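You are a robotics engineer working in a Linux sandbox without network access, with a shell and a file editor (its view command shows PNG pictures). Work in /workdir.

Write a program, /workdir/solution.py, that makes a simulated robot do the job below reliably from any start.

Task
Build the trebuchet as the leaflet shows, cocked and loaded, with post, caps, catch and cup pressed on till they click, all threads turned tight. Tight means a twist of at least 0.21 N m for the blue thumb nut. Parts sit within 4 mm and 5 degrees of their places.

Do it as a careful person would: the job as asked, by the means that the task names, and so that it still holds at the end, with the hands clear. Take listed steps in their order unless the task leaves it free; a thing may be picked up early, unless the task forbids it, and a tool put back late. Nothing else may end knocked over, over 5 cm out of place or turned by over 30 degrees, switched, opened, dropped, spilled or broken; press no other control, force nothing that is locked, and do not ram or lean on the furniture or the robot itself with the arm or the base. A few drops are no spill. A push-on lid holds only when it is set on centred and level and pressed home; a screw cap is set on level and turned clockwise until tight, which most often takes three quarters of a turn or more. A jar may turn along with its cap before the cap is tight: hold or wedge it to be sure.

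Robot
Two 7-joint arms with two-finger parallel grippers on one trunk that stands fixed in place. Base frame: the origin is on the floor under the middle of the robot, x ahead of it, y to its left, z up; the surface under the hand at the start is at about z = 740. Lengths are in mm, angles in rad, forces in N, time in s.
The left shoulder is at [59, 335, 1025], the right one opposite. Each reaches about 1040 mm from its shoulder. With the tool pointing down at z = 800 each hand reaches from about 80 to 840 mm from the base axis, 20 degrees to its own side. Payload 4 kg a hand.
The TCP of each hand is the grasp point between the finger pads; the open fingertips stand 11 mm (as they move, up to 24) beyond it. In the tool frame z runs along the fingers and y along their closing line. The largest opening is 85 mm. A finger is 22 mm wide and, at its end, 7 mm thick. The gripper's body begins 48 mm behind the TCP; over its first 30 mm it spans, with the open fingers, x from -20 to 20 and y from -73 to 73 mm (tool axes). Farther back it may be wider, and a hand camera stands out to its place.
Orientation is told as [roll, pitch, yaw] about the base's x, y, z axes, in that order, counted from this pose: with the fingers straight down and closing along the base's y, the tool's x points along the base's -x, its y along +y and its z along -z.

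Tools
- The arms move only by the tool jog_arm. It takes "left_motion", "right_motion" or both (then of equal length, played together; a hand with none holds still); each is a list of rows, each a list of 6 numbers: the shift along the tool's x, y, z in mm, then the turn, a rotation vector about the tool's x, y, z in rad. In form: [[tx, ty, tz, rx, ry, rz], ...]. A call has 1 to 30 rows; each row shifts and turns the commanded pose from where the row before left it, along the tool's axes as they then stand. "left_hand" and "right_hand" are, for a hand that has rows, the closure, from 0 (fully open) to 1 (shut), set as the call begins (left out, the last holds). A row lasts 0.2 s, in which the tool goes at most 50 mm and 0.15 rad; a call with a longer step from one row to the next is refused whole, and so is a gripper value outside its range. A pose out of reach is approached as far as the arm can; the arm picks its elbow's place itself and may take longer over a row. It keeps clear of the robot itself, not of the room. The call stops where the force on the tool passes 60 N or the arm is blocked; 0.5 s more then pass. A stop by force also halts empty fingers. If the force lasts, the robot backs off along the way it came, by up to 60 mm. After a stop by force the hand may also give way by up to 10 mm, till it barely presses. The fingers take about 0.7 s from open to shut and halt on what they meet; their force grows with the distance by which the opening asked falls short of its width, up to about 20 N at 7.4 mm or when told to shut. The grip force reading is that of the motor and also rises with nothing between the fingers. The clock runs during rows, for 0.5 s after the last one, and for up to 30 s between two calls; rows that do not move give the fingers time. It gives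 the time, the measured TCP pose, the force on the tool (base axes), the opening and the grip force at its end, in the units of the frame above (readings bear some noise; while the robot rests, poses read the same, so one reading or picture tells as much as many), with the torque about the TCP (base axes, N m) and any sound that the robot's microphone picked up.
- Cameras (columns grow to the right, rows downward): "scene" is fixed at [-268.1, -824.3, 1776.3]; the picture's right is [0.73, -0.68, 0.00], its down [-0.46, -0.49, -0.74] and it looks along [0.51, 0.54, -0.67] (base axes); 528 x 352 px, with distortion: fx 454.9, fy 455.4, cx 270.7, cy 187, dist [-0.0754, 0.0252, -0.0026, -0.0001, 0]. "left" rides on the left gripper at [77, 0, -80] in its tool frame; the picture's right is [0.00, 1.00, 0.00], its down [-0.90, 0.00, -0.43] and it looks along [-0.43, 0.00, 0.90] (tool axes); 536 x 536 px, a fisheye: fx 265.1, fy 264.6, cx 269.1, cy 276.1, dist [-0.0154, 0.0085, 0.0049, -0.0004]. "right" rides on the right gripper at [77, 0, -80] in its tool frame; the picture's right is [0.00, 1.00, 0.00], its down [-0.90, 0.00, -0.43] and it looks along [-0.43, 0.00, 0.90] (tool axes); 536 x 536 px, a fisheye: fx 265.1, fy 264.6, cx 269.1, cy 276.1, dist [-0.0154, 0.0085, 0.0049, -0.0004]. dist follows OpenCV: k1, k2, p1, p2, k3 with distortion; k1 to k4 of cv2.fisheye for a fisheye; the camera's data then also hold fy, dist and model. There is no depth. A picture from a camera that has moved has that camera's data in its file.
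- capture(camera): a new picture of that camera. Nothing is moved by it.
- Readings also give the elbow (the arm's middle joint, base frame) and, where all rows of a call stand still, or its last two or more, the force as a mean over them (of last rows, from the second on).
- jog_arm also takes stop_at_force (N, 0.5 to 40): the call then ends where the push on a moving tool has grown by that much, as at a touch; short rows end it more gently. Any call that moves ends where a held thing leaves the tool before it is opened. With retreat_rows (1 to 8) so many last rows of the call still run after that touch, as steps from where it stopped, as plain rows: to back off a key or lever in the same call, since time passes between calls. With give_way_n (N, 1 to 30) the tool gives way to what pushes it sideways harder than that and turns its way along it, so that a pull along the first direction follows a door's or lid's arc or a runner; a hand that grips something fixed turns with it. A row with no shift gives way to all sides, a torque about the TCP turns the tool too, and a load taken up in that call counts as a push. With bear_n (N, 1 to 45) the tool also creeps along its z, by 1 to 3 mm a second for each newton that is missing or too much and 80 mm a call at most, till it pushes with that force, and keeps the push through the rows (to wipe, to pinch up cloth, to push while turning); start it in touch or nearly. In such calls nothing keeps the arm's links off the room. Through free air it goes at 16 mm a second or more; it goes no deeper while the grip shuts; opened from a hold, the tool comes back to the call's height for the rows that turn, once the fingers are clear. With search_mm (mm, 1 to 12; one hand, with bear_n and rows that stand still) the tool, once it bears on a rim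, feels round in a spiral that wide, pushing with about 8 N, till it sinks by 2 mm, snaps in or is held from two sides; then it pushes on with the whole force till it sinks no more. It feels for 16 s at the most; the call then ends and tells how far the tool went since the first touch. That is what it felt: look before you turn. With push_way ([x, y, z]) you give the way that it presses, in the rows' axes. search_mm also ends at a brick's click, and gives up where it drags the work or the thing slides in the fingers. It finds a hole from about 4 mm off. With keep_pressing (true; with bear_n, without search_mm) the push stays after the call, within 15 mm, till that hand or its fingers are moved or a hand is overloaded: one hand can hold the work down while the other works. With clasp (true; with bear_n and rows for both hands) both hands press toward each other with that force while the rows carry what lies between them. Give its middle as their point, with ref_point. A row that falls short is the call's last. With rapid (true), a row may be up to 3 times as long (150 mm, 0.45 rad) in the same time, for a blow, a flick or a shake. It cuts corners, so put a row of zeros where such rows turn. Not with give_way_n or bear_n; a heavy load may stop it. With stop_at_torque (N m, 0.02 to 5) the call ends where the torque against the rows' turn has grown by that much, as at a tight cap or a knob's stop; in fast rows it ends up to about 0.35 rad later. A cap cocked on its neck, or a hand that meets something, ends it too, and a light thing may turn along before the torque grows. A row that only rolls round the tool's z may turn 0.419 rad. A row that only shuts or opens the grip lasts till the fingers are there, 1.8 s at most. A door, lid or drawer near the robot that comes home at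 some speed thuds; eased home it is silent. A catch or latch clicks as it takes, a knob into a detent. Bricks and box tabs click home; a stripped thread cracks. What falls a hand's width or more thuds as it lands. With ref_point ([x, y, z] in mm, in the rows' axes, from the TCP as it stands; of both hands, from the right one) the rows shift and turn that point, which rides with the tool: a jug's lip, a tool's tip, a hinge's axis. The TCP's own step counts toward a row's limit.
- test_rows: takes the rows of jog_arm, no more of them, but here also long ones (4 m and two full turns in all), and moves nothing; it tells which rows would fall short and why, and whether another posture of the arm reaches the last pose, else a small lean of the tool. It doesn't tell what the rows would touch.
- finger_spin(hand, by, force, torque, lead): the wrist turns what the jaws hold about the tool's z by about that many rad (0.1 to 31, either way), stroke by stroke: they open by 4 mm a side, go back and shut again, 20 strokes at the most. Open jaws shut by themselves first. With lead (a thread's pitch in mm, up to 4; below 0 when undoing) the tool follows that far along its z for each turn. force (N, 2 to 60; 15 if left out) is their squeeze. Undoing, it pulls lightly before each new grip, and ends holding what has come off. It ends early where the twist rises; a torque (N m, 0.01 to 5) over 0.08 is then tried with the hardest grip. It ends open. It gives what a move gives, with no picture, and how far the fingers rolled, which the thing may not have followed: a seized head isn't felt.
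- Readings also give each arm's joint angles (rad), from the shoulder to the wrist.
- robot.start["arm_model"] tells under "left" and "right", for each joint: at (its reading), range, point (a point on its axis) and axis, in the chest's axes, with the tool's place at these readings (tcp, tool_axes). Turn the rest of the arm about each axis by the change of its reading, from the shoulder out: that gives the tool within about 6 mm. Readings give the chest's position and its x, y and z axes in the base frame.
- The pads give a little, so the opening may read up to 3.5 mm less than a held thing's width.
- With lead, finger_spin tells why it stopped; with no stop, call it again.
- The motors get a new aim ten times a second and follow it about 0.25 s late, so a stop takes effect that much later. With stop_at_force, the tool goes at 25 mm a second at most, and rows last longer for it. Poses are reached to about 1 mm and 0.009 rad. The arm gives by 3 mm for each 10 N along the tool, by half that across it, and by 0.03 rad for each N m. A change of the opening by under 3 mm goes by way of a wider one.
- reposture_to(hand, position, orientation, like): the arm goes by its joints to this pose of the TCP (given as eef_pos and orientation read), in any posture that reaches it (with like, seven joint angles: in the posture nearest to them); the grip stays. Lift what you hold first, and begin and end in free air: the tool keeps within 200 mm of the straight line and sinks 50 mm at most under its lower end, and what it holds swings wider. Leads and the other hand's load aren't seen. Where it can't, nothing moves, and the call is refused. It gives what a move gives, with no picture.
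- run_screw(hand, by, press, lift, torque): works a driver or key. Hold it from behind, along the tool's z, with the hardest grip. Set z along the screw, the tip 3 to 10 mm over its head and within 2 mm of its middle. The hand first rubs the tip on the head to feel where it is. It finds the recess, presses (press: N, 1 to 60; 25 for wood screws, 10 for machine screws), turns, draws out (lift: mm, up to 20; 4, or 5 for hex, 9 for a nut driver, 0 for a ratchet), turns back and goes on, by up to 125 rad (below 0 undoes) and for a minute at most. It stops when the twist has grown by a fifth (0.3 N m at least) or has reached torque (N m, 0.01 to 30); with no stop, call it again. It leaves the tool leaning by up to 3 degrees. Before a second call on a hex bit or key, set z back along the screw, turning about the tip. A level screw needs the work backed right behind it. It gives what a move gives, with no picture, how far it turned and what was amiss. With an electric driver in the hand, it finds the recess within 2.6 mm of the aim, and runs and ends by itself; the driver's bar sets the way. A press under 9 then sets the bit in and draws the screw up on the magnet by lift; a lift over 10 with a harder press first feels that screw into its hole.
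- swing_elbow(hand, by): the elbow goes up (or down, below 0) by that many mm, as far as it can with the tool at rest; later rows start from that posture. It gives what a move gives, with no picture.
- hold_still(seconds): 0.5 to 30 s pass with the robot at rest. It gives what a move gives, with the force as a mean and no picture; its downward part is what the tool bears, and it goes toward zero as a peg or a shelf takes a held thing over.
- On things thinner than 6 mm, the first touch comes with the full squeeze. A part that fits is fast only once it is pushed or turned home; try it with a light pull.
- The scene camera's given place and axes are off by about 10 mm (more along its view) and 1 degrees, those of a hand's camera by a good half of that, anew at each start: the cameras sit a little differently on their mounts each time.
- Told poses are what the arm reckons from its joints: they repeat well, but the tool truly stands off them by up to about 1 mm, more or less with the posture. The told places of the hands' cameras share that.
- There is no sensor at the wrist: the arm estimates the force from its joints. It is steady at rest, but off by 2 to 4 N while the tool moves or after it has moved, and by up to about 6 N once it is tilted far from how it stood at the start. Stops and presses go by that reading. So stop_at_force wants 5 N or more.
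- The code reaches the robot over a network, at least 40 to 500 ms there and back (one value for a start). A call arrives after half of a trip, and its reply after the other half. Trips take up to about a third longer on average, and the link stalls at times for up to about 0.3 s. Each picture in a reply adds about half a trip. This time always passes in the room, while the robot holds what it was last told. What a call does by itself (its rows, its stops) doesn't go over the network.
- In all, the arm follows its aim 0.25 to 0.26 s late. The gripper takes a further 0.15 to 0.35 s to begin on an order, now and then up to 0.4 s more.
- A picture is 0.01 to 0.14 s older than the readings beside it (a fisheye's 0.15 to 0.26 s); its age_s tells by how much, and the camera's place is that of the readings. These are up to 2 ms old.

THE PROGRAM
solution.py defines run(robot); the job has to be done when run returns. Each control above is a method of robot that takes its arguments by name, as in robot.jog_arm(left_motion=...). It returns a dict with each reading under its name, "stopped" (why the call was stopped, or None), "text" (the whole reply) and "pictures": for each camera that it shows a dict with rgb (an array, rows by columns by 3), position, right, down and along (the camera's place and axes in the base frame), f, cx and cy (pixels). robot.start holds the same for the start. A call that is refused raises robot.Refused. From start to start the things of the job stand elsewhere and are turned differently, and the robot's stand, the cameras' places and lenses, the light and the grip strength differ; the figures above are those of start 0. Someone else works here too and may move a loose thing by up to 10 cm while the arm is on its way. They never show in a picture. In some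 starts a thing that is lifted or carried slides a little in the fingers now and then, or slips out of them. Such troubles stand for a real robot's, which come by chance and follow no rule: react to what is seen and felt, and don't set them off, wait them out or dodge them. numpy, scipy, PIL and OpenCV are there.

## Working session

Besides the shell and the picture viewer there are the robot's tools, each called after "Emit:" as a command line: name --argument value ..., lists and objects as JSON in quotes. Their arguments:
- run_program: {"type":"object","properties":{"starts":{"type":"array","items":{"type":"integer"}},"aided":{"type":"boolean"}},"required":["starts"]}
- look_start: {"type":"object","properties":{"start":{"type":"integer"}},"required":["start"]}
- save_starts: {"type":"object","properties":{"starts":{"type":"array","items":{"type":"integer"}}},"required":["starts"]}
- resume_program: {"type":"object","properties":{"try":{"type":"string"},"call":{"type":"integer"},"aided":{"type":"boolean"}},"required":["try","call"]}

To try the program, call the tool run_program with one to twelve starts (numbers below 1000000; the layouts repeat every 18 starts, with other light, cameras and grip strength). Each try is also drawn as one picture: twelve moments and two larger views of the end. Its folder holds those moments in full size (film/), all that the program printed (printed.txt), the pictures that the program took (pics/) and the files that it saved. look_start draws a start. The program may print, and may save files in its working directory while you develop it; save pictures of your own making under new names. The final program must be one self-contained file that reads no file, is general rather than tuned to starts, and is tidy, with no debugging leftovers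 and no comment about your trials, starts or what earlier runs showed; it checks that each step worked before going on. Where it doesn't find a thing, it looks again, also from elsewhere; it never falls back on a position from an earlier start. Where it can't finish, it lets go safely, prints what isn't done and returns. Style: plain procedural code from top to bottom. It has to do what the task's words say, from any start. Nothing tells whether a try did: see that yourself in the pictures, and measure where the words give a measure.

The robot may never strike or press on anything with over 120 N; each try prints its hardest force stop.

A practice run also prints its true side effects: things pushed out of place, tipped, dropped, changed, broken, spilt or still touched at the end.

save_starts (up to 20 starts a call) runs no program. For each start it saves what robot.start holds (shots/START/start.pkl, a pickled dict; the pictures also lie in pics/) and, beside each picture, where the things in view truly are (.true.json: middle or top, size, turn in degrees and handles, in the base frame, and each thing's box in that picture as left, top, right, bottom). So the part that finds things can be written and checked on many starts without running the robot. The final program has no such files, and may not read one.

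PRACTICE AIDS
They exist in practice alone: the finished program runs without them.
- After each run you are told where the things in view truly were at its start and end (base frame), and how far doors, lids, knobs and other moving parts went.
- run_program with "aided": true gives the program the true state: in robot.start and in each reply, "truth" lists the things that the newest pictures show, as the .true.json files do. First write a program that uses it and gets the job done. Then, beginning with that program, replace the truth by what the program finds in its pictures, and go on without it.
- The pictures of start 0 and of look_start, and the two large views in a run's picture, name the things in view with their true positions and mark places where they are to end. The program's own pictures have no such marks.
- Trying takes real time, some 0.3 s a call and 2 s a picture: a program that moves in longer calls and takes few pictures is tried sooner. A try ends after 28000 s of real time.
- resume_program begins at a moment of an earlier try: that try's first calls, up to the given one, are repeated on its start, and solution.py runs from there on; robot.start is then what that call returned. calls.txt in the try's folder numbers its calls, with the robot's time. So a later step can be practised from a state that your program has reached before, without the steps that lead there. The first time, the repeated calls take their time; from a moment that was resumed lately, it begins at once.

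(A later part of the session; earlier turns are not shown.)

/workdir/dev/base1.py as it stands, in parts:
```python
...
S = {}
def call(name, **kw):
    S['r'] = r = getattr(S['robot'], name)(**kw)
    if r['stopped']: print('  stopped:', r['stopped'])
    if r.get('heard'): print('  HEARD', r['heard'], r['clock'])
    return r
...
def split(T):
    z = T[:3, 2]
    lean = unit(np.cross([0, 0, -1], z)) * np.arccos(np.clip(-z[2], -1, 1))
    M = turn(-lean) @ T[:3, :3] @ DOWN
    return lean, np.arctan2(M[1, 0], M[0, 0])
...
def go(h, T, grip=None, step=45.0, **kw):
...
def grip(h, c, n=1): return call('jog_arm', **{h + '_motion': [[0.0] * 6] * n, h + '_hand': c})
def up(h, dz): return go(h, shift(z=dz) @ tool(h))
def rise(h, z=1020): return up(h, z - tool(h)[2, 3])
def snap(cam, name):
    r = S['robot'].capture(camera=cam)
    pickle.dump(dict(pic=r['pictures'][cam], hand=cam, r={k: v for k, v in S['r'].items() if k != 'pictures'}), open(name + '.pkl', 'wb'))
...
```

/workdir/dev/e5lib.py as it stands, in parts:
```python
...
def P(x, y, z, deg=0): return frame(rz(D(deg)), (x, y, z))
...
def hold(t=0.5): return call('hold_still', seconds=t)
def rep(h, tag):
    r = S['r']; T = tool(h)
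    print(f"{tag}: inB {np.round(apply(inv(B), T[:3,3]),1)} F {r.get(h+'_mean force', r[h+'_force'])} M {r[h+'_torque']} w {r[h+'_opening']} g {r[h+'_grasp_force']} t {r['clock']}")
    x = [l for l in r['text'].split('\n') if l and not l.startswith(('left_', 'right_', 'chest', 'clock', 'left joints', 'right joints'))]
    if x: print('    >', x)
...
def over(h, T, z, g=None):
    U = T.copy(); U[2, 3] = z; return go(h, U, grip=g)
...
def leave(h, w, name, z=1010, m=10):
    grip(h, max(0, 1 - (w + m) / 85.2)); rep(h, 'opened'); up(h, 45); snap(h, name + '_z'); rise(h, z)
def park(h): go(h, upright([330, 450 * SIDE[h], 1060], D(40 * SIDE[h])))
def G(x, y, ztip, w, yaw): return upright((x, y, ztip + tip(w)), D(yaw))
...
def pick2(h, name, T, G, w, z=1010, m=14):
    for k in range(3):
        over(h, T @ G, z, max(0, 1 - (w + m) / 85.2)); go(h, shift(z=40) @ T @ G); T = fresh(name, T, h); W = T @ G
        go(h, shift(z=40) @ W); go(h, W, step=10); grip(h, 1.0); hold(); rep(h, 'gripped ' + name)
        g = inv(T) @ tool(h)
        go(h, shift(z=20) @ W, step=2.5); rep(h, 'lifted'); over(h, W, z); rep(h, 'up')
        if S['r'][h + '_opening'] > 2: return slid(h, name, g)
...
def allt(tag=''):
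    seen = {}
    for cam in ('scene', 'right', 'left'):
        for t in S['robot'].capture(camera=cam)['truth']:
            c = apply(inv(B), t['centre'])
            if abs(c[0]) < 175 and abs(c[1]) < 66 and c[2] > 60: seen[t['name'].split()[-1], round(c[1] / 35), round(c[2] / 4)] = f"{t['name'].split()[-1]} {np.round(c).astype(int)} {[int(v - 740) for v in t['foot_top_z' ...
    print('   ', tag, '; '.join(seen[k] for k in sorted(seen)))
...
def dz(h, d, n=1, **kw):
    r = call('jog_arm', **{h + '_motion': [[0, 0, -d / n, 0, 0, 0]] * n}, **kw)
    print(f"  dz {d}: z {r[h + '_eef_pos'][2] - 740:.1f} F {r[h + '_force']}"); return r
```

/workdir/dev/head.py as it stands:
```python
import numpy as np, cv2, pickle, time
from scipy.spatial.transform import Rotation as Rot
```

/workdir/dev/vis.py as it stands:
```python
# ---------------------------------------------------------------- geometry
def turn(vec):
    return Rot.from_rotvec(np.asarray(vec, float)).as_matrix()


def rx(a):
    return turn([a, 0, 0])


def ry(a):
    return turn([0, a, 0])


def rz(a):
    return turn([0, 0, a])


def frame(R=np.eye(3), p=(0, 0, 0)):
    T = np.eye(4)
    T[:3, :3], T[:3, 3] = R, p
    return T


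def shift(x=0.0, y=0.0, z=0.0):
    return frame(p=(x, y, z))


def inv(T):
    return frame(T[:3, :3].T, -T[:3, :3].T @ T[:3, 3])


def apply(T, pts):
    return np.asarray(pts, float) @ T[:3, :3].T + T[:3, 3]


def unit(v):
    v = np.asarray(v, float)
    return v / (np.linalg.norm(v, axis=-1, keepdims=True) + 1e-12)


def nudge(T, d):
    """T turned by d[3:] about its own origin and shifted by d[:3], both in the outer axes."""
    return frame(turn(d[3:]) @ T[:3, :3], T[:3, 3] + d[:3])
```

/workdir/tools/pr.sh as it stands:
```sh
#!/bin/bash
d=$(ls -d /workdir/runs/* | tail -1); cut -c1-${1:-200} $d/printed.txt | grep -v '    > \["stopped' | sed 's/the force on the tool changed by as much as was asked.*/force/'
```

```bash
cd /workdir && sed -n '/^def run/,$p' dev/e6.py > tmp/r1.py && sed -n '/^def put3/,$p' runs/011_start0/solution.py | sed -n '1,/^def run/p' | head -n -1 > tmp/r0.py && sed -n '/^def run/,$p' runs/011_start0/solution.py | tail -n +3 | sed '/park(h); h/,$d' > tmp/r2.py && (cat dev/head.py dev/vis.py dev/base1.py dev/e5lib.py tmp/r0.py tmp/r1.py tmp/r2.py) > solution.py && tail -22 solution.py | cut -c1-100
```

```text
    return g, W
def creep(h, W, zs):
    for z in zs:
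        go(h, shift(z=z) @ W, step=3); rep(h, f' at {z}')
def run(robot):
    S['robot'] = robot; S['r'] = robot.start
    h = 'left'
    T = P(526.97, 294.56, 750, -102.7); g = inv(T) @ tool(h)
    go(h, shift(z=20) @ tool(h), step=1.5); up(h, 70); g = slid(h, 'tower frame', g); put2(h, 'tower
    g = pick2(h, 'catch post', P(336.72, 328.61, 740, 158.45), G(0, 0, 112, 16, -90), 16, z=980)
    U = B @ P(95, 0, 15, 180) @ g; U[:3, 3] = (360, -128, 930); over(h, shift(y=-100) @ tool(h), 930
    put2(h, 'catch post', B @ P(95, 0, 15, 180), g, 'post', 30, z=940, force=12); leave(h, 16, 'post
    for i, (T, x) in enumerate([(P(308.05, 236.12, 740, -74.17), -101.2), (P(337.3, 398.6, 740, 8 - 
        g = pick2(h, 'cross tie', T, G(0, 0, 1.0, 14, 180), 14, z=990); put2(h, 'cross tie', B @ P(x
    g = pick2(h, 'throwing arm', P(602.56, -53.43, 752.5, -90.1), G(-20, 0, -3, 16, 180), 16, z=990)
    tr('throwing arm', (470, -40, 900), h)
    h = 'left'
    g = pick2(h, 'arm catch', P(400.63, 259.43, 740, 10.1), G(0, 0, 15.5, 6, 90), 6, z=990)
    g, W = put3(h, 'arm catch', B @ P(95, 0, 159, 0), g, 'catch', 20, z=990); creep(h, W, (8, 4, 2, 
    for i, (T, y) in enumerate([(P(315.33, 54.26, 740, -85.7), -35), (P(578.5, 420.6, 740, -17 - 180
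        g = pick2(h, 'bearing cap', T, G(0, 0, 3, 15, 180), 15, z=1010 if i else 990)
        g, W = put3(h, 'bearing cap', B @ P(-50, y, 164, 0), g, f'cap{i}', 20, z=1010); creep(h, W, 
```

Emit:
resume_program --try "runs/007_start0" --call 56 --aided true

```text
start 0: the program ran to its end; ended at 282 s after 189 calls; force stops 0; side effects: none; picture: runs/017_start0/film.png
truly, at the start (base frame, mm): trebuchet base middle [470.0, -33.0, 759.0], turned -89.0 degrees; ballast block middle [547.0, -248.0, 755.0], turned 70.0 degrees; ballast block middle [349.0, -327.0, 755.0], turned -5.0 degrees; tower frame middle [527.0, 295.0, 830.0], turned -103.0 degrees; tower frame middle [595.0, 280.0, 830.0], turned -103.0 degrees; cross tie middle [337.0, 399.0, 744.0], turned 8.0 degrees; cross tie middle [308.0, 237.0, 744.0], turned -74.0 degrees; throwing arm middle [602.0, -53.0, 779.0], turned -90.0 degrees; counterweight disc middle [333.0, -479.0, 744.0], turned 98.0 degrees; counterweight disc middle [370.0, -398.0, 744.0], turned -68.0 degrees; counterweight disc middle [372.0, -244.0, 744.0], turned 93.0 degrees; contest ball middle [466.0, -378.0, 766.0], turned -111.0 degrees; bearing cap middle [578.0, 421.0, 747.0], turned -17.0 degrees; bearing cap middle [315.0, 55.0, 747.0], turned -86.0 degrees; catch post middle [336.0, 329.0, 817.0], turned 159.0 degrees; arm catch middle [400.0, 260.0, 754.0], turned 10.0 degrees
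truly, at the end (base frame, mm): trebuchet base middle [470.0, -32.0, 759.0], turned -89.0 degrees; ballast block middle [497.0, -294.0, 755.0], turned 68.0 degrees; ballast block middle [468.0, 114.0, 770.0], turned 91.0 degrees; tower frame middle [434.0, 17.0, 835.0], turned -89.0 degrees; tower frame middle [504.0, 18.0, 835.0], turned -89.0 degrees; cross tie middle [469.0, -34.0, 789.0], turned -179.0 degrees; cross tie middle [468.0, 68.0, 789.0], turned -179.0 degrees; throwing arm middle [471.0, -48.0, 928.0], turned -89.0 degrees; counterweight disc middle [333.0, -479.0, 744.0], turned 98.0 degrees; counterweight disc middle [370.0, -398.0, 744.0], turned -68.0 degrees; counterweight disc middle [372.0, -244.0, 744.0], turned 93.0 degrees; contest ball middle [466.0, -378.0, 766.0], turned -111.0 degrees; bearing cap middle [504.0, 18.0, 914.0], turned 92.0 degrees; bearing cap middle [434.0, 17.0, 914.0], turned -89.0 degrees; catch post middle [471.0, -127.0, 832.0], turned 91.0 degrees; arm catch middle [471.0, -127.0, 914.0], turned -89.0 degrees
.8 g 20.4 t 243.3
 at 4: inB [-49.8 -36.3 195.1] F [0.3, 1.3, -1.4] M [-0.24, -0.05, 0.12] w 14.8 g 20.1 t 244.2
 at 2: inB [-50.  -35.7 194.6] F [-0.9, 0.6, 2.5] M [-0.2, -0.29, 0.09] w 14.8 g 19.5 t 245.1
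 at 0: inB [-50.  -35.5 194.5] F [-1.1, -0.7, 8.2] M [0.05, -0.31, 0.06] w 14.8 g 19.7 t 246.1
 at -2: inB [-49.9 -35.4 194.2] F [-1.3, 0.6, 16.7] M [0.03, -0.37, 0.03] w 14.8 g 19.2 t 247.0
 at -4: inB [-49.5 -34.5 194.1] F [-2.3, 3.5, 27.8] M [-0.06, -0.56, 0.11] w 14.8 g 19.8 t 248.1
   truth bearing cap [435.0, 16.0, 915.0] inB [-49.5 -34.3 175. ] [35.0, 15.0, 15.0] yaw -89.0 tilt 1 [907.0, 922.0]
   slid [-0.9  0.   0.4]
opened: inB [-49.8 -34.4 194.6] F [0.42, 0.21, -1.42] M [-0.08, -0.01, 0.0] w 25.2 g 0.0 t 250.3
   truth bearing cap [434.0, 17.0, 914.0] inB [-50.5 -35.3 174. ] [35.0, 15.0, 15.0] yaw -89.0 tilt 0 [906.0, 921.0]
gripped bearing cap: inB [-452.1  115.2   26.8] F [0.79, 1.1, 0.46] M [-0.27, 0.01, -0.03] w 14.8 g 20.5 t 262.2
lifted: inB [-452.4  114.    47.8] F [-1.0, 0.1, -1.1] M [-0.1, -0.19, -0.2] w 14.8 g 20.1 t 264.6
up: inB [-452.   115.5  270.1] F [0.9, -0.3, -2.6] M [-0.09, 0.08, -0.08] w 14.8 g 19.9 t 266.1
   truth bearing cap [579.0, 421.0, 991.0] inB [-452.6  114.9  251. ] [35.0, 15.0, 15.0] yaw -17.0 tilt 1 [983.0, 998.0]
   slid [0.4 0.5 0.3]
   truth bearing cap [505.0, 17.0, 991.0] inB [-49.6  35.7 251. ] [35.0, 15.0, 15.0] yaw 91.0 tilt 1 [983.0, 998.0]
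   slid [ 0.3 -0.4  0.5]
cap1 above, goal [-50.8  34.9 190.8]: inB [-51.8  34.8 210. ] F [0.05, 0.94, -1.23] M [-0.27, -0.05, 0.07] w 14.8 g 19.9 t 272.1
 at 8: inB [-50.4  35.  198.7] F [0.7, 1.8, 0.1] M [-0.36, 0.02, 0.13] w 14.8 g 19.7 t 273.5
 at 4: inB [-50.6  35.  195.5] F [-0.6, 0.1, -1.7] M [-0.14, -0.16, 0.08] w 14.8 g 20.4 t 274.4
 at 2: inB [-50.7  35.2 194.8] F [-0.1, -0.1, 2.1] M [-0.06, -0.04, 0.08] w 14.8 g 20.5 t 275.2
 at 0: inB [-50.8  34.9 194.7] F [-0.2, 0.1, 7.1] M [-0.09, 0.06, 0.06] w 14.8 g 19.4 t 276.1
 at -2: inB [-50.8  35.5 194.6] F [-1.0, 2.3, 15.6] M [-0.16, 0.17, -0.02] w 14.8 g 20.0 t 277.1
 at -4: inB [-50.9  35.3 194.3] F [-1.9, 5.4, 27.7] M [-0.22, 0.26, -0.09] w 14.8 g 19.4 t 278.2
   truth bearing cap [505.0, 17.0, 915.0] inB [-49.6  35.7 175. ] [35.0, 15.0, 15.0] yaw 91.0 tilt 1 [907.0, 923.0]
   slid [ 0.3 -0.3  0.1]
opened: inB [-50.9  35.2 194.8] F [0.77, -0.16, -4.61] M [-0.18, 0.06, 0.02] w 25.2 g 0.1 t 280.4
   truth bearing cap [504.0, 18.0, 914.0] inB [-50.6  34.7 174. ] [35.0, 15.0, 15.0] yaw 92.0 tilt 0 [906.0, 921.0]
```

```bash
cd /workdir && tools/pr.sh 110 | grep -B2 -A1 HEARD
```

```text
   slid [ 0.2  0.  -0.6]
post above, goal [ 94.7  -0.2 152.3]: inB [ 94.6  -0.8 181.5] F [0.08, 0.14, -2.02] M [-0.12, -0.12, -0.03] w 
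  HEARD snap 110.2
touch: inB [ 94.5  -0.8 152.9] F [-1.8, 0.8, 3.8] M [0.23, 0.01, -0.02] w 15.5 g 20.0 t 110.2
--
 at 4: inB [ 94.   -1.6 207. ] F [0.5, -0.6, -2.9] M [-0.01, -0.16, 0.07] w 6.0 g 19.3 t 218.0
 at 2: inB [ 95.4  -1.4 206.5] F [1.1, 2.0, -2.7] M [-0.04, -0.06, 0.09] w 6.0 g 18.6 t 218.7
  HEARD snap 219.7
 at 0: inB [ 94.4  -1.1 204.4] F [-0.3, 2.5, 1.4] M [-0.12, -0.31, 0.08] w 6.0 g 18.4 t 219.7
```

```bash
cd /workdir && tail -1 runs/017_start0/calls.txt; cat > dev/e7.py <<'EOF'
def run(robot):
    S['robot'] = robot; S['r'] = robot.start
    h = 'left'
    W = B @ G(95, 0, 176.5, 6, 90); over(h, W, 990, 1 - 16 / 85.2); go(h, shift(z=10) @ W); go(h, W, step=3); grip(h, 1.0); hold()
    for k in range(4): dz(h, 2); r = robot.capture(camera='left'); print([(t['foot_top_z'][0] - 740) for t in r['truth'] if 'catch' in t['name'] or 'base' in t['name']], r.get('heard'))
    print(list(r.keys()), r['text'])
EOF
cat dev/head.py dev/vis.py dev/base1.py dev/e5lib.py dev/e7.py > solution.py
```

```text
245 282.3 s capture
```

Emit:
resume_program --try "runs/017_start0" --call 245 --aided true

```text
start 0: the program ran to its end; ended at 301 s after 13 calls; force stops 0; side effects: tb catch is still touched; picture: runs/018_start0/film.png
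truly, at the start (base frame, mm): trebuchet base middle [470.0, -33.0, 759.0], turned -89.0 degrees; ballast block middle [547.0, -248.0, 755.0], turned 70.0 degrees; ballast block middle [349.0, -327.0, 755.0], turned -5.0 degrees; tower frame middle [527.0, 295.0, 830.0], turned -103.0 degrees; tower frame middle [595.0, 280.0, 830.0], turned -103.0 degrees; cross tie middle [337.0, 399.0, 744.0], turned 8.0 degrees; cross tie middle [308.0, 237.0, 744.0], turned -74.0 degrees; throwing arm middle [602.0, -53.0, 779.0], turned -90.0 degrees; counterweight disc middle [333.0, -479.0, 744.0], turned 98.0 degrees; counterweight disc middle [370.0, -398.0, 744.0], turned -68.0 degrees; counterweight disc middle [372.0, -244.0, 744.0], turned 93.0 degrees; contest ball middle [466.0, -378.0, 766.0], turned -111.0 degrees; bearing cap middle [578.0, 421.0, 747.0], turned -17.0 degrees; bearing cap middle [315.0, 55.0, 747.0], turned -86.0 degrees; catch post middle [336.0, 329.0, 817.0], turned 159.0 degrees; arm catch middle [400.0, 260.0, 754.0], turned 10.0 degrees
truly, at the end (base frame, mm): trebuchet base middle [470.0, -36.0, 763.0], turned -89.0 degrees; ballast block middle [497.0, -294.0, 755.0], turned 68.0 degrees; ballast block middle [468.0, 111.0, 770.0], turned 91.0 degrees; tower frame middle [434.0, 15.0, 837.0], turned -89.0 degrees; tower frame middle [505.0, 16.0, 837.0], turned -89.0 degrees; cross tie middle [474.0, -65.0, 764.0], turned -175.0 degrees; cross tie middle [469.0, 65.0, 791.0], turned -179.0 degrees; throwing arm middle [472.0, -47.0, 932.0], turned -89.0 degrees; counterweight disc middle [333.0, -479.0, 744.0], turned 98.0 degrees; counterweight disc middle [370.0, -398.0, 744.0], turned -68.0 degrees; counterweight disc middle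 [372.0, -244.0, 744.0], turned 93.0 degrees; contest ball middle [466.0, -378.0, 766.0], turned -111.0 degrees; bearing cap middle [505.0, 18.0, 916.0], turned 91.0 degrees; bearing cap middle [435.0, 17.0, 916.0], turned -89.0 degrees; catch post middle [472.0, -129.0, 838.0], turned 91.0 degrees; arm catch middle [472.0, -128.0, 920.0], turned -89.0 degrees
  dz 2: z 200.5 F [1.3, 0.4, -6.3]
[0.0, 15.0, 160.0] None
  dz 2: z 202.0 F [0.0, 2.0, -8.1]
[0.0, 17.0, 161.0] None
  dz 2: z 203.6 F [-0.8, 3.4, -9.2]
[0.0, 18.0, 163.0] None
  dz 2: z 206.2 F [-0.7, 3.1, -9.9]
[0.0, 21.0, 166.0] None
['stopped', 'text', 'taken', 'truth', 'pictures'] taken
```

```bash
cd /workdir
cat > dev/e7.py <<'EOF'
def run(robot):
    S['robot'] = robot; S['r'] = robot.start
    h = 'left'
    for y in (35, -35):
        W = B @ G(-50, y, 181, 0, 180); over(h, W, 990, 1.0); go(h, shift(z=6) @ W); dz(h, -10, 4); over(h, W, 1000)
    W = B @ G(-115, 0, 216, 0, 90); over(h, W, 1000); go(h, shift(z=3) @ W); hold(); rep(h, 'over stud')
    for k in range(12):
        r = dz(h, -1.5)
        print([(t['name'].split()[-1], [int(v - 740) for v in t['foot_top_z']]) for t in robot.capture(camera='scene')['truth'] if t['centre'][2] > 830])
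        if r.get('heard'): break
EOF
cat dev/head.py dev/vis.py dev/base1.py dev/e5lib.py dev/e7.py > solution.py
```

```text
(no output)
```

Emit:
resume_program --try "runs/017_start0" --call 245 --aided true

```text
start 0: the program ran to its end; ended at 314 s after 35 calls; force stops 0; side effects: tb arm is still touched; picture: runs/019_start0/film.png
truly, at the start (base frame, mm): trebuchet base middle [470.0, -33.0, 759.0], turned -89.0 degrees; ballast block middle [547.0, -248.0, 755.0], turned 70.0 degrees; ballast block middle [349.0, -327.0, 755.0], turned -5.0 degrees; tower frame middle [527.0, 295.0, 830.0], turned -103.0 degrees; tower frame middle [595.0, 280.0, 830.0], turned -103.0 degrees; cross tie middle [337.0, 399.0, 744.0], turned 8.0 degrees; cross tie middle [308.0, 237.0, 744.0], turned -74.0 degrees; throwing arm middle [602.0, -53.0, 779.0], turned -90.0 degrees; counterweight disc middle [333.0, -479.0, 744.0], turned 98.0 degrees; counterweight disc middle [370.0, -398.0, 744.0], turned -68.0 degrees; counterweight disc middle [372.0, -244.0, 744.0], turned 93.0 degrees; contest ball middle [466.0, -378.0, 766.0], turned -111.0 degrees; bearing cap middle [578.0, 421.0, 747.0], turned -17.0 degrees; bearing cap middle [315.0, 55.0, 747.0], turned -86.0 degrees; catch post middle [336.0, 329.0, 817.0], turned 159.0 degrees; arm catch middle [400.0, 260.0, 754.0], turned 10.0 degrees
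truly, at the end (base frame, mm): trebuchet base middle [470.0, -33.0, 759.0], turned -89.0 degrees; ballast block middle [497.0, -294.0, 755.0], turned 68.0 degrees; ballast block middle [468.0, 114.0, 770.0], turned 91.0 degrees; tower frame middle [434.0, 17.0, 835.0], turned -89.0 degrees; tower frame middle [504.0, 18.0, 835.0], turned -89.0 degrees; cross tie middle [473.0, -62.0, 759.0], turned -175.0 degrees; cross tie middle [469.0, 68.0, 789.0], turned -179.0 degrees; throwing arm middle [471.0, -48.0, 928.0], turned -89.0 degrees; counterweight disc middle [333.0, -479.0, 744.0], turned 98.0 degrees; counterweight disc middle [370.0, -398.0, 744.0], turned -68.0 degrees; counterweight disc middle [372.0, -244.0, 744.0], turned 93.0 degrees; contest ball middle [466.0, -378.0, 766.0], turned -111.0 degrees; bearing cap middle [504.0, 18.0, 912.0], turned 91.0 degrees; bearing cap middle [434.0, 17.0, 912.0], turned -89.0 degrees; catch post middle [471.0, -128.0, 832.0], turned 91.0 degrees; arm catch middle [471.0, -128.0, 915.0], turned -89.0 degrees
  HEARD snap 293.4
  dz -10: z 204.1 F [1.1, 2.0, 4.2]
  HEARD snap 298.3
  dz -10: z 204.2 F [-1.1, 1.4, 4.4]
over stud: inB [-114.3   -0.3  243.6] F [-0.09, 0.66, -2.85] M [-0.16, 0.01, 0.13] w 0.0 g 15.9 t 304.4
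  dz -1.5: z 242.4 F [-0.5, 1.4, -3.6]
[('frame', [15, 175]), ('frame', [15, 175]), ('arm', [160, 216]), ('cap', [165, 180]), ('cap', [165, 180]), ('post', [15, 170]), ('catch', [160, 189])]
  dz -1.5: z 240.0 F [0.4, 0.5, -4.0]
[('frame', [15, 175]), ('frame', [15, 175]), ('arm', [159, 216]), ('cap', [165, 180]), ('cap', [165, 180]), ('post', [15, 170]), ('catch', [160, 189])]
  dz -1.5: z 239.7 F [0.5, 1.7, -2.2]
[('frame', [15, 175]), ('frame', [15, 175]), ('arm', [159, 217]), ('cap', [165, 180]), ('cap', [165, 180]), ('post', [15, 170]), ('catch', [160, 189])]
  dz -1.5: z 239.7 F [0.7, 1.8, 0.8]
[('frame', [15, 175]), ('frame', [15, 175]), ('arm', [159, 217]), ('cap', [165, 180]), ('cap', [165, 180]), ('post', [15, 170]), ('catch', [160, 189])]
  dz -1.5: z 239.6 F [0.1, 2.4, 4.8]
[('frame', [15, 175]), ('frame', [15, 175]), ('arm', [159, 217]), ('cap', [165, 180]), ('cap', [165, 180]), ('post', [15, 170]), ('catch', [160, 189])]
  dz -1.5: z 239.6 F [0.1, 2.8, 6.9]
[('frame', [15, 175]), ('frame', [15, 175]), ('arm', [159, 217]), ('cap', [165, 180]), ('cap', [165, 180]), ('post', [15, 170]), ('catch', [160, 189])]
  dz -1.5: z 239.5 F [-0.6, 3.5, 10.3]
[('frame', [15, 175]), ('frame', [15, 175]), ('arm', [159, 217]), ('cap', [165, 180]), ('cap', [165, 180]), ('post', [15, 170]), ('catch', [160, 189])]
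  dz -1.5: z 239.5 F [-0.2, 3.0, 12.4]
[('frame', [15, 175]), ('frame', [15, 175]), ('arm', [159, 217]), ('cap', [165, 180]), ('cap', [165, 180]), ('post', [15, 170]), ('catch', [160, 189])]
  dz -1.5: z 239.5 F [-1.2, 3.3, 16.2]
[('frame', [15, 175]), ('frame', [15, 175]), ('arm', [159, 217]), ('cap', [165, 180]), ('cap', [165, 180]), ('post', [15, 170]), ('catch', [160, 189])]
  dz -1.5: z 239.6 F [-1.9, 4.3, 18.9]
[('frame', [15, 175]), ('frame', [15, 175]), ('arm', [159, 217]), ('cap', [165, 180]), ('cap', [165, 180]), ('post', [15, 170]), ('catch', [160, 189])]
  dz -1.5: z 239.6 F [-1.5, 3.8, 20.4]
[('frame', [15, 175]), ('frame', [15, 175]), ('arm', [159, 217]), ('cap', [165, 180]), ('cap', [165, 180]), ('post', [15, 170]), ('catch', [160, 189])]
  dz -1.5: z 239.6 F [-1.4, 4.4, 24.6]
[('frame', [15, 175]), ('frame', [15, 175]), ('arm', [159, 217]), ('cap', [165, 180]), ('cap', [165, 180]), ('post', [15, 170]), ('catch', [160, 189])]
```

```bash
cd /workdir && tools/pr.sh 200 | head -16
```

```text
  HEARD snap 293.4
  dz -10: z 204.1 F [1.1, 2.0, 4.2]
  HEARD snap 298.3
  dz -10: z 204.2 F [-1.1, 1.4, 4.4]
over stud: inB [-114.3   -0.3  243.6] F [-0.09, 0.66, -2.85] M [-0.16, 0.01, 0.13] w 0.0 g 15.9 t 304.4
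  dz -1.5: z 242.4 F [-0.5, 1.4, -3.6]
[('frame', [15, 175]), ('frame', [15, 175]), ('arm', [160, 216]), ('cap', [165, 180]), ('cap', [165, 180]), ('post', [15, 170]), ('catch', [160, 189])]
  dz -1.5: z 240.0 F [0.4, 0.5, -4.0]
[('frame', [15, 175]), ('frame', [15, 175]), ('arm', [159, 216]), ('cap', [165, 180]), ('cap', [165, 180]), ('post', [15, 170]), ('catch', [160, 189])]
  dz -1.5: z 239.7 F [0.5, 1.7, -2.2]
[('frame', [15, 175]), ('frame', [15, 175]), ('arm', [159, 217]), ('cap', [165, 180]), ('cap', [165, 180]), ('post', [15, 170]), ('catch', [160, 189])]
  dz -1.5: z 239.7 F [0.7, 1.8, 0.8]
[('frame', [15, 175]), ('frame', [15, 175]), ('arm', [159, 217]), ('cap', [165, 180]), ('cap', [165, 180]), ('post', [15, 170]), ('catch', [160, 189])]
  dz -1.5: z 239.6 F [0.1, 2.4, 4.8]
[('frame', [15, 175]), ('frame', [15, 175]), ('arm', [159, 217]), ('cap', [165, 180]), ('cap', [165, 180]), ('post', [15, 170]), ('catch', [160, 189])]
  dz -1.5: z 239.6 F [0.1, 2.8, 6.9]
```

```bash
cd /workdir && sed -n '246,258p' runs/019_start0/calls.txt | tr '\n' ';'; cat > dev/e7.py <<'EOF'
def rep2(h, tag):
    if tag.startswith(('up', 'lifted')): return
    rep0(h, tag)
rep0, rep = rep, rep2
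def run(robot):
    S['robot'] = robot; S['r'] = robot.start
    park('left'); h = 'right'
    for i, T in enumerate([P(372.14, -245.09, 740, 0), P(370.3, -398.5, 740, 0), P(333.3, -479.5, 740, 0)]):
        g = pick2(h, 'counterweight disc', T, G(0, 0, 1.5, 40, -90), 40, z=1020)
        g, W = put3(h, 'counterweight disc', B @ P(-115, 0, 172.3 + 9 * i, 0), g, f'disc{i}', 48 - 9 * i, z=1020)
        go(h, shift(z=-1) @ W, step=5, stop_at_force=6); rep(h, 'touch'); leave(h, 40, f'disc{i}', z=1020)
    g = pick2(h, 'blue thumb nut', P(356.6, -175.7, 740, 0), G(0, 0, 1.5, 30, -90), 30, z=1020)
    g, W = put3(h, 'blue thumb nut', B @ P(-115, 0, 199.3, 0), g, 'nut', 22, z=1020)
    allt()
    for k in range(12):
        r = dz(h, -1.5)
        if r.get('heard') or r['right_force'][2] > 3: break
    allt(); snap(h, 'nut_b')
EOF
cat dev/head.py dev/vis.py dev/base1.py dev/e5lib.py tmp/r0.py dev/e7.py > solution.py
```

```text
246 291.3 s jog_arm;247 292.1 s jog_arm;248 293.4 s jog_arm;249 294.4 s jog_arm;250 296.1 s jog_arm;251 297.0 s jog_arm;252 298.3 s jog_arm;253 299.3 s jog_arm;254 302.6 s jog_arm;255 303.3 s jog_arm;256 304.4 s hold_still;257 305.1 s jog_arm;258 305.2 s capture;
```

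Emit:
resume_program --try "runs/019_start0" --call 253 --aided true

```text
start 0: the program ran to its end; ended at 410 s after 94 calls; force stops 0; side effects: tb nut is still touched; picture: runs/020_start0/film.png
truly, at the start (base frame, mm): trebuchet base middle [470.0, -33.0, 759.0], turned -89.0 degrees; ballast block middle [547.0, -248.0, 755.0], turned 70.0 degrees; ballast block middle [349.0, -327.0, 755.0], turned -5.0 degrees; tower frame middle [527.0, 295.0, 830.0], turned -103.0 degrees; tower frame middle [595.0, 280.0, 830.0], turned -103.0 degrees; cross tie middle [337.0, 399.0, 744.0], turned 8.0 degrees; cross tie middle [308.0, 237.0, 744.0], turned -74.0 degrees; throwing arm middle [602.0, -53.0, 779.0], turned -90.0 degrees; counterweight disc middle [333.0, -479.0, 744.0], turned 98.0 degrees; counterweight disc middle [370.0, -398.0, 744.0], turned -68.0 degrees; counterweight disc middle [372.0, -244.0, 744.0], turned 93.0 degrees; contest ball middle [466.0, -378.0, 766.0], turned -111.0 degrees; bearing cap middle [578.0, 421.0, 747.0], turned -17.0 degrees; bearing cap middle [315.0, 55.0, 747.0], turned -86.0 degrees; catch post middle [336.0, 329.0, 817.0], turned 159.0 degrees; arm catch middle [400.0, 260.0, 754.0], turned 10.0 degrees
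truly, at the end (base frame, mm): trebuchet base middle [470.0, -33.0, 759.0], turned -89.0 degrees; ballast block middle [497.0, -294.0, 755.0], turned 68.0 degrees; ballast block middle [468.0, 114.0, 770.0], turned 91.0 degrees; tower frame middle [434.0, 17.0, 835.0], turned -89.0 degrees; tower frame middle [504.0, 18.0, 835.0], turned -89.0 degrees; cross tie middle [473.0, -62.0, 759.0], turned -175.0 degrees; cross tie middle [469.0, 68.0, 789.0], turned -179.0 degrees; throwing arm middle [471.0, -48.0, 928.0], turned -89.0 degrees; counterweight disc middle [469.0, 83.0, 935.0], turned 9.0 degrees; counterweight disc middle [469.0, 82.0, 926.0], turned -157.0 degrees; counterweight disc middle [468.0, 82.0, 917.0], turned 4.0 degrees; contest ball middle [466.0, -378.0, 766.0], turned -111.0 degrees; bearing cap middle [504.0, 18.0, 913.0], turned 91.0 degrees; bearing cap middle [434.0, 17.0, 913.0], turned -89.0 degrees; catch post middle [471.0, -127.0, 832.0], turned 91.0 degrees; arm catch middle [471.0, -127.0, 915.0], turned -89.0 degrees
1.58] M [-0.16, -0.01, 0.02] w 39.5 g 19.9 t 365.7
   truth counterweight disc [334.0, -477.0, 1000.0] inB [ 442.2 -141.7  260. ] [40.0, 40.0, 9.0] yaw 98.0 tilt 0 [995.0, 1005.0]
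   slid [0.7 0.7 0.1]
   truth counterweight disc [471.0, 81.0, 1000.0] inB [-114.     2.5  260. ] [40.0, 40.0, 9.0] yaw 8.0 tilt 0 [995.0, 1004.0]
   slid [0.3 0.6 0.1]
disc2 above, goal [-1.151e+02 -2.000e-01  2.148e+02]: inB [-115.6   -0.7  244. ] F [0.56, 0.07, -1.2] M [-0.13, 0.11, 0.0] w 39.5 g 19.8 t 376.6
  stopped: stopped in row 7 (right hand): the force on the tool changed by as much as was asked; the commanded pose now lies on the row's line, as far along as the tool got
touch: inB [-1.150e+02 -2.000e-01  2.154e+02] F [1.0, 0.5, 0.1] M [-0.12, 0.13, 0.04] w 39.5 g 19.4 t 378.9
    > ["stopped in row 7 (right hand): the force on the tool changed by as much as was asked; the commanded pose now lies on the row's line, as far along as the tool got"]
opened: inB [-1.150e+02 -2.000e-01  2.152e+02] F [0.45, 0.42, -0.74] M [-0.06, 0.08, 0.04] w 50.0 g 0.0 t 380.1
   not seen blue thumb nut
gripped blue thumb nut: inB [ 141.7 -115.    24.8] F [1.39, -2.05, -0.24] M [0.34, 0.07, 0.01] w 29.5 g 19.4 t 391.4
   not seen blue thumb nut
   not seen blue thumb nut
nut above, goal [-114.8   -0.5  224.1]: inB [-114.6   -0.3  246.1] F [1.0, 1.14, -1.14] M [-0.14, 0.1, -0.04] w 29.5 g 20.1 t 400.8
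     arm [ 15   1 188] [159, 216] t0; cap [-50 -35 173] [165, 180] t0; cap [-51  35 173] [165, 180] t0; catch [ 94   0 175] [160, 189] t0; disc [-115    0  177] [173, 182] t0; disc [-114    1  186] [182, 191] t0; disc [-116    1  195] [191, 200] t0; frame [-50 -35  95] [15, 175] t0; frame [-51  35  95] [15, 175] t0; post [95  0 92] [15, 170] t0
  dz -1.5: z 244.8 F [0.8, 0.8, -1.5]
  dz -1.5: z 243.3 F [-0.1, 0.2, -0.9]
  dz -1.5: z 241.8 F [0.7, 0.6, 0.9]
  dz -1.5: z 240.5 F [0.5, 0.2, 2.0]
  dz -1.5: z 238.8 F [0.3, -1.2, 0.3]
  dz -1.5: z 237.4 F [1.6, 0.3, 0.2]
  dz -1.5: z 236.1 F [2.3, -0.1, 0.8]
  dz -1.5: z 234.5 F [1.3, 1.2, 1.0]
  dz -1.5: z 232.1 F [2.2, -2.2, -2.3]
  dz -1.5: z 232.0 F [1.4, -1.5, 2.1]
  dz -1.5: z 231.9 F [0.6, -2.2, 3.7]
     arm [ 15   1 188] [159, 217] t0; cap [-50 -35 173] [165, 180] t0; cap [-51  35 173] [165, 180] t0; catch [ 94   0 175] [160, 189] t0; disc [-115    0  177] [172, 182] t0; disc [-115    1  186] [181, 191] t0; disc [-116    1  195] [190, 200] t0; frame [-50 -35  95] [15, 175] t0; frame [-51  35  95] [15, 175] t0; post [94  0 92] [15, 170] t0
```

```bash
cd /workdir && tools/pr.sh 150 | grep -i 'heard\|touch\|stopp'; tail -1 runs/020_start0/calls.txt
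```

```text
touch: inB [-114.3   -0.4  197.1] F [0.3, -0.2, 4.0] M [-0.04, 0.03, 0.0] w 40.0 g 19.3 t 324.6
touch: inB [-113.3    2.1  206.3] F [0.9, -0.7, 1.7] M [0.18, 0.1, -0.01] w 39.5 g 19.8 t 350.9
  stopped: stopped in row 7 (right hand): force
touch: inB [-1.150e+02 -2.000e-01  2.154e+02] F [1.0, 0.5, 0.1] M [-0.12, 0.13, 0.04] w 39.5 g 19.4 t 378.9
347 410.0 s capture
```

```bash
cd /workdir && cat > dev/e7.py <<'EOF'
def run(robot):
    S['robot'] = robot; S['r'] = robot.start
    h = 'right'
    dz(h, 1.0)
    for k in range(7):
        r = call('finger_spin', hand=h, by=6.28, lead=1.5, torque=0.3); rep(h, 'spin'); snap(h, f'spin{k}')
        if k == 0: print(list(r.keys()))
        if r['stopped']: break
    allt()
EOF
cat dev/head.py dev/vis.py dev/base1.py dev/e5lib.py tmp/r0.py dev/e7.py > solution.py
```

```text
(no output)
```

Emit:
resume_program --try "runs/020_start0" --call 347 --aided true

```text
start 0: the program ran to its end; ended at 621 s after 18 calls; force stops 0; side effects: none; picture: runs/021_start0/film.png
truly, at the start (base frame, mm): trebuchet base middle [470.0, -33.0, 759.0], turned -89.0 degrees; ballast block middle [547.0, -248.0, 755.0], turned 70.0 degrees; ballast block middle [349.0, -327.0, 755.0], turned -5.0 degrees; tower frame middle [527.0, 295.0, 830.0], turned -103.0 degrees; tower frame middle [595.0, 280.0, 830.0], turned -103.0 degrees; cross tie middle [337.0, 399.0, 744.0], turned 8.0 degrees; cross tie middle [308.0, 237.0, 744.0], turned -74.0 degrees; throwing arm middle [602.0, -53.0, 779.0], turned -90.0 degrees; counterweight disc middle [333.0, -479.0, 744.0], turned 98.0 degrees; counterweight disc middle [370.0, -398.0, 744.0], turned -68.0 degrees; counterweight disc middle [372.0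, -244.0, 744.0], turned 93.0 degrees; contest ball middle [466.0, -378.0, 766.0], turned -111.0 degrees; bearing cap middle [578.0, 421.0, 747.0], turned -17.0 degrees; bearing cap middle [315.0, 55.0, 747.0], turned -86.0 degrees; catch post middle [336.0, 329.0, 817.0], turned 159.0 degrees; arm catch middle [400.0, 260.0, 754.0], turned 10.0 degrees
truly, at the end (base frame, mm): trebuchet base middle [470.0, -33.0, 759.0], turned -89.0 degrees; ballast block middle [497.0, -294.0, 755.0], turned 68.0 degrees; ballast block middle [468.0, 114.0, 770.0], turned 91.0 degrees; tower frame middle [434.0, 17.0, 835.0], turned -89.0 degrees; tower frame middle [504.0, 18.0, 835.0], turned -89.0 degrees; cross tie middle [473.0, -62.0, 759.0], turned -175.0 degrees; cross tie middle [468.0, 68.0, 789.0], turned -179.0 degrees; throwing arm middle [470.0, -48.0, 928.0], turned -89.0 degrees; counterweight disc middle [469.0, 82.0, 935.0], turned 13.0 degrees; counterweight disc middle [469.0, 81.0, 926.0], turned -157.0 degrees; counterweight disc middle [468.0, 82.0, 917.0], turned 4.0 degrees; contest ball middle [466.0, -378.0, 766.0], turned -111.0 degrees; bearing cap middle [504.0, 18.0, 913.0], turned 91.0 degrees; bearing cap middle [434.0, 17.0, 913.0], turned -89.0 degrees; catch post middle [471.0, -128.0, 832.0], turned 91.0 degrees; arm catch middle [471.0, -128.0, 915.0], turned -89.0 degrees
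  dz 1.0: z 231.4 F [0.9, -1.7, 6.2]
spin: inB [-114.3    0.9  230.9] F [0.24, -1.33, -0.77] M [0.17, 0.01, 0.05] w 44.5 g 0.1 t 442.8
    > ['fingers rolled: 6.283', 'strokes: 4']
['stopped', 'text', 'clock', 'left_eef_pos', 'left_orientation', 'left_force', 'left_mean force', 'left_torque', 'left_opening', 'left_grasp_force', 'left_joint angles', 'left_elbow', 'right_eef_pos', 'right_orientation', 'right_force', 'right_mean force', 'right_torque', 'right_opening', 'right_grasp_force', 'right_joint angles', 'right_elbow', 'chest position', 'chest axes', 'fingers rolled', 'strokes', 'truth', 'pictures']
spin: inB [-114.3    1.   229.6] F [-0.19, -0.78, -1.14] M [0.09, 0.15, -0.05] w 44.5 g 0.1 t 475.8
    > ['fingers rolled: 6.283', 'strokes: 4']
spin: inB [-1.142e+02  2.000e-01  2.290e+02] F [1.73, 0.91, 0.16] M [-0.17, 0.22, 0.04] w 44.5 g 0.1 t 508.9
    > ['fingers rolled: 6.283', 'strokes: 4']
spin: inB [-114.3    0.3  229.1] F [0.68, 1.19, -0.02] M [-0.21, -0.01, 0.0] w 44.5 g 0.1 t 541.6
    > ['fingers rolled: 6.283', 'strokes: 4']
spin: inB [-114.     0.6  229.5] F [1.74, -0.3, -0.22] M [0.09, 0.25, 0.09] w 44.5 g 0.0 t 573.9
    > ['fingers rolled: 6.283', 'strokes: 4']
spin: inB [-113.4    0.8  229.1] F [-0.1, 0.17, -0.4] M [-0.12, -0.06, 0.06] w 44.5 g 0.1 t 607.6
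    > ['fingers rolled: 6.283', 'strokes: 4']
  stopped: the twist at the wrist rose to the torque asked for
spin: inB [-113.5    0.3  229.9] F [0.24, 0.41, -1.29] M [-0.19, 0.02, 0.06] w 44.5 g 0.1 t 621.0
    > ['fingers rolled: 0.314', 'strokes: 2', 'stopped: the twist at the wrist rose to the torque asked for']
     arm [ 15   0 188] [159, 217] t0; cap [-50 -35 173] [165, 180] t0; cap [-51  35 173] [165, 180] t0; catch [ 95   0 175] [160, 189] t0; disc [-115    0  177] [173, 182] t0; disc [-114    1  186] [182, 191] t0; disc [-115    1  195] [191, 200] t0; frame [-50 -35  95] [15, 175] t0; frame [-51  35  95] [15, 175] t0; post [95  0 92] [15, 170] t0
```

```bash
cd /workdir && tools/pr.sh 450 | head -8
```

```text
  dz 1.0: z 231.4 F [0.9, -1.7, 6.2]
spin: inB [-114.3    0.9  230.9] F [0.24, -1.33, -0.77] M [0.17, 0.01, 0.05] w 44.5 g 0.1 t 442.8
    > ['fingers rolled: 6.283', 'strokes: 4']
['stopped', 'text', 'clock', 'left_eef_pos', 'left_orientation', 'left_force', 'left_mean force', 'left_torque', 'left_opening', 'left_grasp_force', 'left_joint angles', 'left_elbow', 'right_eef_pos', 'right_orientation', 'right_force', 'right_mean force', 'right_torque', 'right_opening', 'right_grasp_force', 'right_joint angles', 'right_elbow', 'chest position', 'chest axes', 'fingers rolled', 'strokes', 'truth', 'pictures']
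spin: inB [-114.3    1.   229.6] F [-0.19, -0.78, -1.14] M [0.09, 0.15, -0.05] w 44.5 g 0.1 t 475.8
    > ['fingers rolled: 6.283', 'strokes: 4']
spin: inB [-1.142e+02  2.000e-01  2.290e+02] F [1.73, 0.91, 0.16] M [-0.17, 0.22, 0.04] w 44.5 g 0.1 t 508.9
    > ['fingers rolled: 6.283', 'strokes: 4']
```

```bash
cd /workdir && tail -1 runs/021_start0/calls.txt
cat > dev/e7.py <<'EOF'
def run(robot):
    S['robot'] = robot; S['r'] = robot.start
    h = 'right'
    r = call('finger_spin', hand=h, by=2, lead=1.25, torque=0.4); rep(h, 'spin 0.4')
    up(h, 40); snap(h, 'nut_z'); rise(h, 1020)
    g = pick2(h, 'throwing cup', P(624.9, -366.0, 740, 0), G(0, 0, 11, 49, -90), 49, z=1000)
    g, W = put3(h, 'throwing cup', B @ P(150.3, 0, 169.5, 90), g, 'cup', 16, z=1000)
    for k in range(18):
        r = dz(h, -1.5)
        if r.get('heard') or r['right_force'][2] > 16: break
    allt(); rep(h, 'cup'); dz(h, -1.5); allt()
    leave(h, 49, 'cup', z=1020)
    g = pick2(h, 'contest ball', P(466.3, -378.3, 740, 0), G(0, 0, 17, 52, -90), 52, z=1020)
    g, W = put3(h, 'contest ball', B @ P(150.3, 0, 169.5 + 28 + 15.6 - 26, 90), g, 'ball', 12, z=1020)
    for k in range(14):
        r = dz(h, -1.5)
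        if r.get('heard') or r['right_force'][2] > 4: break
    rep(h, 'ball'); leave(h, 52, 'ball', z=1020); allt()
EOF
cat dev/head.py dev/vis.py dev/base1.py dev/e5lib.py tmp/r0.py dev/e7.py > solution.py
```

```text
365 621.2 s capture
```

Emit:
resume_program --try "runs/021_start0" --call 365 --aided true

```text
start 0: the program ran to its end; ended at 700 s after 72 calls; force stops 0; side effects: none; picture: runs/022_start0/film.png
truly, at the start (base frame, mm): trebuchet base middle [470.0, -33.0, 759.0], turned -89.0 degrees; ballast block middle [547.0, -248.0, 755.0], turned 70.0 degrees; ballast block middle [349.0, -327.0, 755.0], turned -5.0 degrees; tower frame middle [527.0, 295.0, 830.0], turned -103.0 degrees; tower frame middle [595.0, 280.0, 830.0], turned -103.0 degrees; cross tie middle [337.0, 399.0, 744.0], turned 8.0 degrees; cross tie middle [308.0, 237.0, 744.0], turned -74.0 degrees; throwing arm middle [602.0, -53.0, 779.0], turned -90.0 degrees; counterweight disc middle [333.0, -479.0, 744.0], turned 98.0 degrees; counterweight disc middle [370.0, -398.0, 744.0], turned -68.0 degrees; counterweight disc middle [372.0, -244.0, 744.0], turned 93.0 degrees; contest ball middle [466.0, -378.0, 766.0], turned -111.0 degrees; bearing cap middle [578.0, 421.0, 747.0], turned -17.0 degrees; bearing cap middle [315.0, 55.0, 747.0], turned -86.0 degrees; catch post middle [336.0, 329.0, 817.0], turned 159.0 degrees; arm catch middle [400.0, 260.0, 754.0], turned 10.0 degrees
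truly, at the end (base frame, mm): trebuchet base middle [470.0, -33.0, 759.0], turned -89.0 degrees; ballast block middle [497.0, -294.0, 755.0], turned 68.0 degrees; ballast block middle [468.0, 114.0, 770.0], turned 91.0 degrees; tower frame middle [434.0, 17.0, 835.0], turned -89.0 degrees; tower frame middle [504.0, 18.0, 835.0], turned -89.0 degrees; cross tie middle [473.0, -62.0, 759.0], turned -175.0 degrees; cross tie middle [469.0, 68.0, 789.0], turned -179.0 degrees; throwing arm middle [470.0, -48.0, 928.0], turned -89.0 degrees; counterweight disc middle [469.0, 82.0, 935.0], turned 13.0 degrees; counterweight disc middle [469.0, 82.0, 926.0], turned -157.0 degrees; counterweight disc middle [468.0, 82.0, 917.0], turned 4.0 degrees; contest ball middle [472.0, -183.0, 954.0], turned -110.0 degrees; bearing cap middle [504.0, 18.0, 913.0], turned 91.0 degrees; bearing cap middle [434.0, 17.0, 913.0], turned -89.0 degrees; catch post middle [471.0, -128.0, 832.0], turned 91.0 degrees; arm catch middle [471.0, -128.0, 914.0], turned -89.0 degrees
  0  178] [173, 182] t0; disc [-114    1  187] [182, 191] t0; disc [-115    1  196] [191, 200] t0; frame [-50 -35  95] [15, 175] t0; frame [-51  35  95] [15, 175] t0; nut [-114    0  207] [200, 214] t0; post [95  0 92] [15, 170] t0
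cup: inB [149.8   0.3 202.7] F [1.6, 3.3, 2.2] M [-0.19, 0.33, 0.03] w 48.0 g 18.5 t 667.3
    > ['heard: snap']
  dz -1.5: z 202.5 F [1.3, 1.6, 5.1]
     arm [ 16   0 188] [159, 217] t0; catch [ 95   0 174] [160, 189] t0; cup [151   0 184] [169, 198] t1; disc [-114    0  178] [173, 183] t0; disc [-114    1  187] [182, 192] t0; disc [-115    1  196] [191, 201] t0; frame [-50 -35  95] [15, 175] t0; frame [-51  35  95] [15, 175] t0; nut [-114    0  207] [200, 215] t0; post [95  0 92] [15, 170] t0
opened: inB [150.1  -0.  202.3] F [0.83, 0.67, -0.26] M [-0.01, 0.15, 0.05] w 59.2 g 0.1 t 670.6
gripped contest ball: inB [344.8  -8.   37.6] F [-0.93, 0.22, -1.32] M [-0.08, -0.17, 0.04] w 51.5 g 19.9 t 681.0
lifted: inB [345.5  -7.7  57.2] F [0.0, -1.4, -1.8] M [0.19, -0.07, 0.07] w 51.5 g 20.0 t 683.3
up: inB [344.4 -10.4 279.9] F [-0.3, -1.9, -0.5] M [0.25, 0.05, 0.09] w 51.5 g 19.9 t 684.9
   truth contest ball [465.0, -377.0, 1008.0] inB [343.9  -9.4 268. ] [52.0, 52.0, 52.0] yaw -111.0 tilt 1 [982.0, 1035.0]
   slid [ 1.   0.9 -0.3]
   truth contest ball [473.0, -183.0, 1009.0] inB [150.    1.1 269. ] [52.0, 52.0, 52.0] yaw -111.0 tilt 1 [982.0, 1035.0]
   slid [-0.1  1.1  0.2]
ball above, goal [1.499e+02 1.000e-01 2.247e+02]: inB [149.9   0.5 236.5] F [0.31, 0.09, 0.0] M [-0.09, 0.05, 0.07] w 51.5 g 19.3 t 689.9
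  dz -1.5: z 235.3 F [-0.3, -0.8, -0.3]
  dz -1.5: z 234.2 F [-1.5, -0.6, -0.7]
  dz -1.5: z 232.3 F [-0.8, 0.0, -0.1]
  dz -1.5: z 231.1 F [0.2, -0.7, 0.7]
  dz -1.5: z 229.8 F [1.5, 0.7, -0.8]
  dz -1.5: z 228.3 F [-0.4, 0.9, 0.5]
  dz -1.5: z 226.8 F [0.1, -0.4, 1.3]
  dz -1.5: z 225.5 F [-0.7, -0.1, 2.0]
  dz -1.5: z 224.7 F [-0.5, -0.1, 4.3]
ball: inB [150.6   0.7 224.7] F [-0.5, -0.1, 4.3] M [-0.19, -0.15, 0.08] w 51.5 g 20.4 t 697.0
opened: inB [1.497e+02 1.000e-01 2.237e+02] F [-0.71, 0.73, 1.55] M [-0.21, -0.21, 0.09] w 62.0 g 0.1 t 698.2
     arm [ 15   0 188] [159, 216] t0; ball [150   0 214] [187, 240] t1; cap [-50 -35 173] [165, 180] t0; cap [-51  35 173] [165, 180] t0; catch [ 95   0 174] [160, 189] t0; disc [-115    0  177] [173, 182] t0; disc [-115    1  186] [182, 191] t0; disc [-115    1  195] [191, 200] t0; frame [-50 -35  95] [15, 175] t0; frame [-51  35  95] [15, 175] t0; post [95  0 92] [15, 170] t0
```

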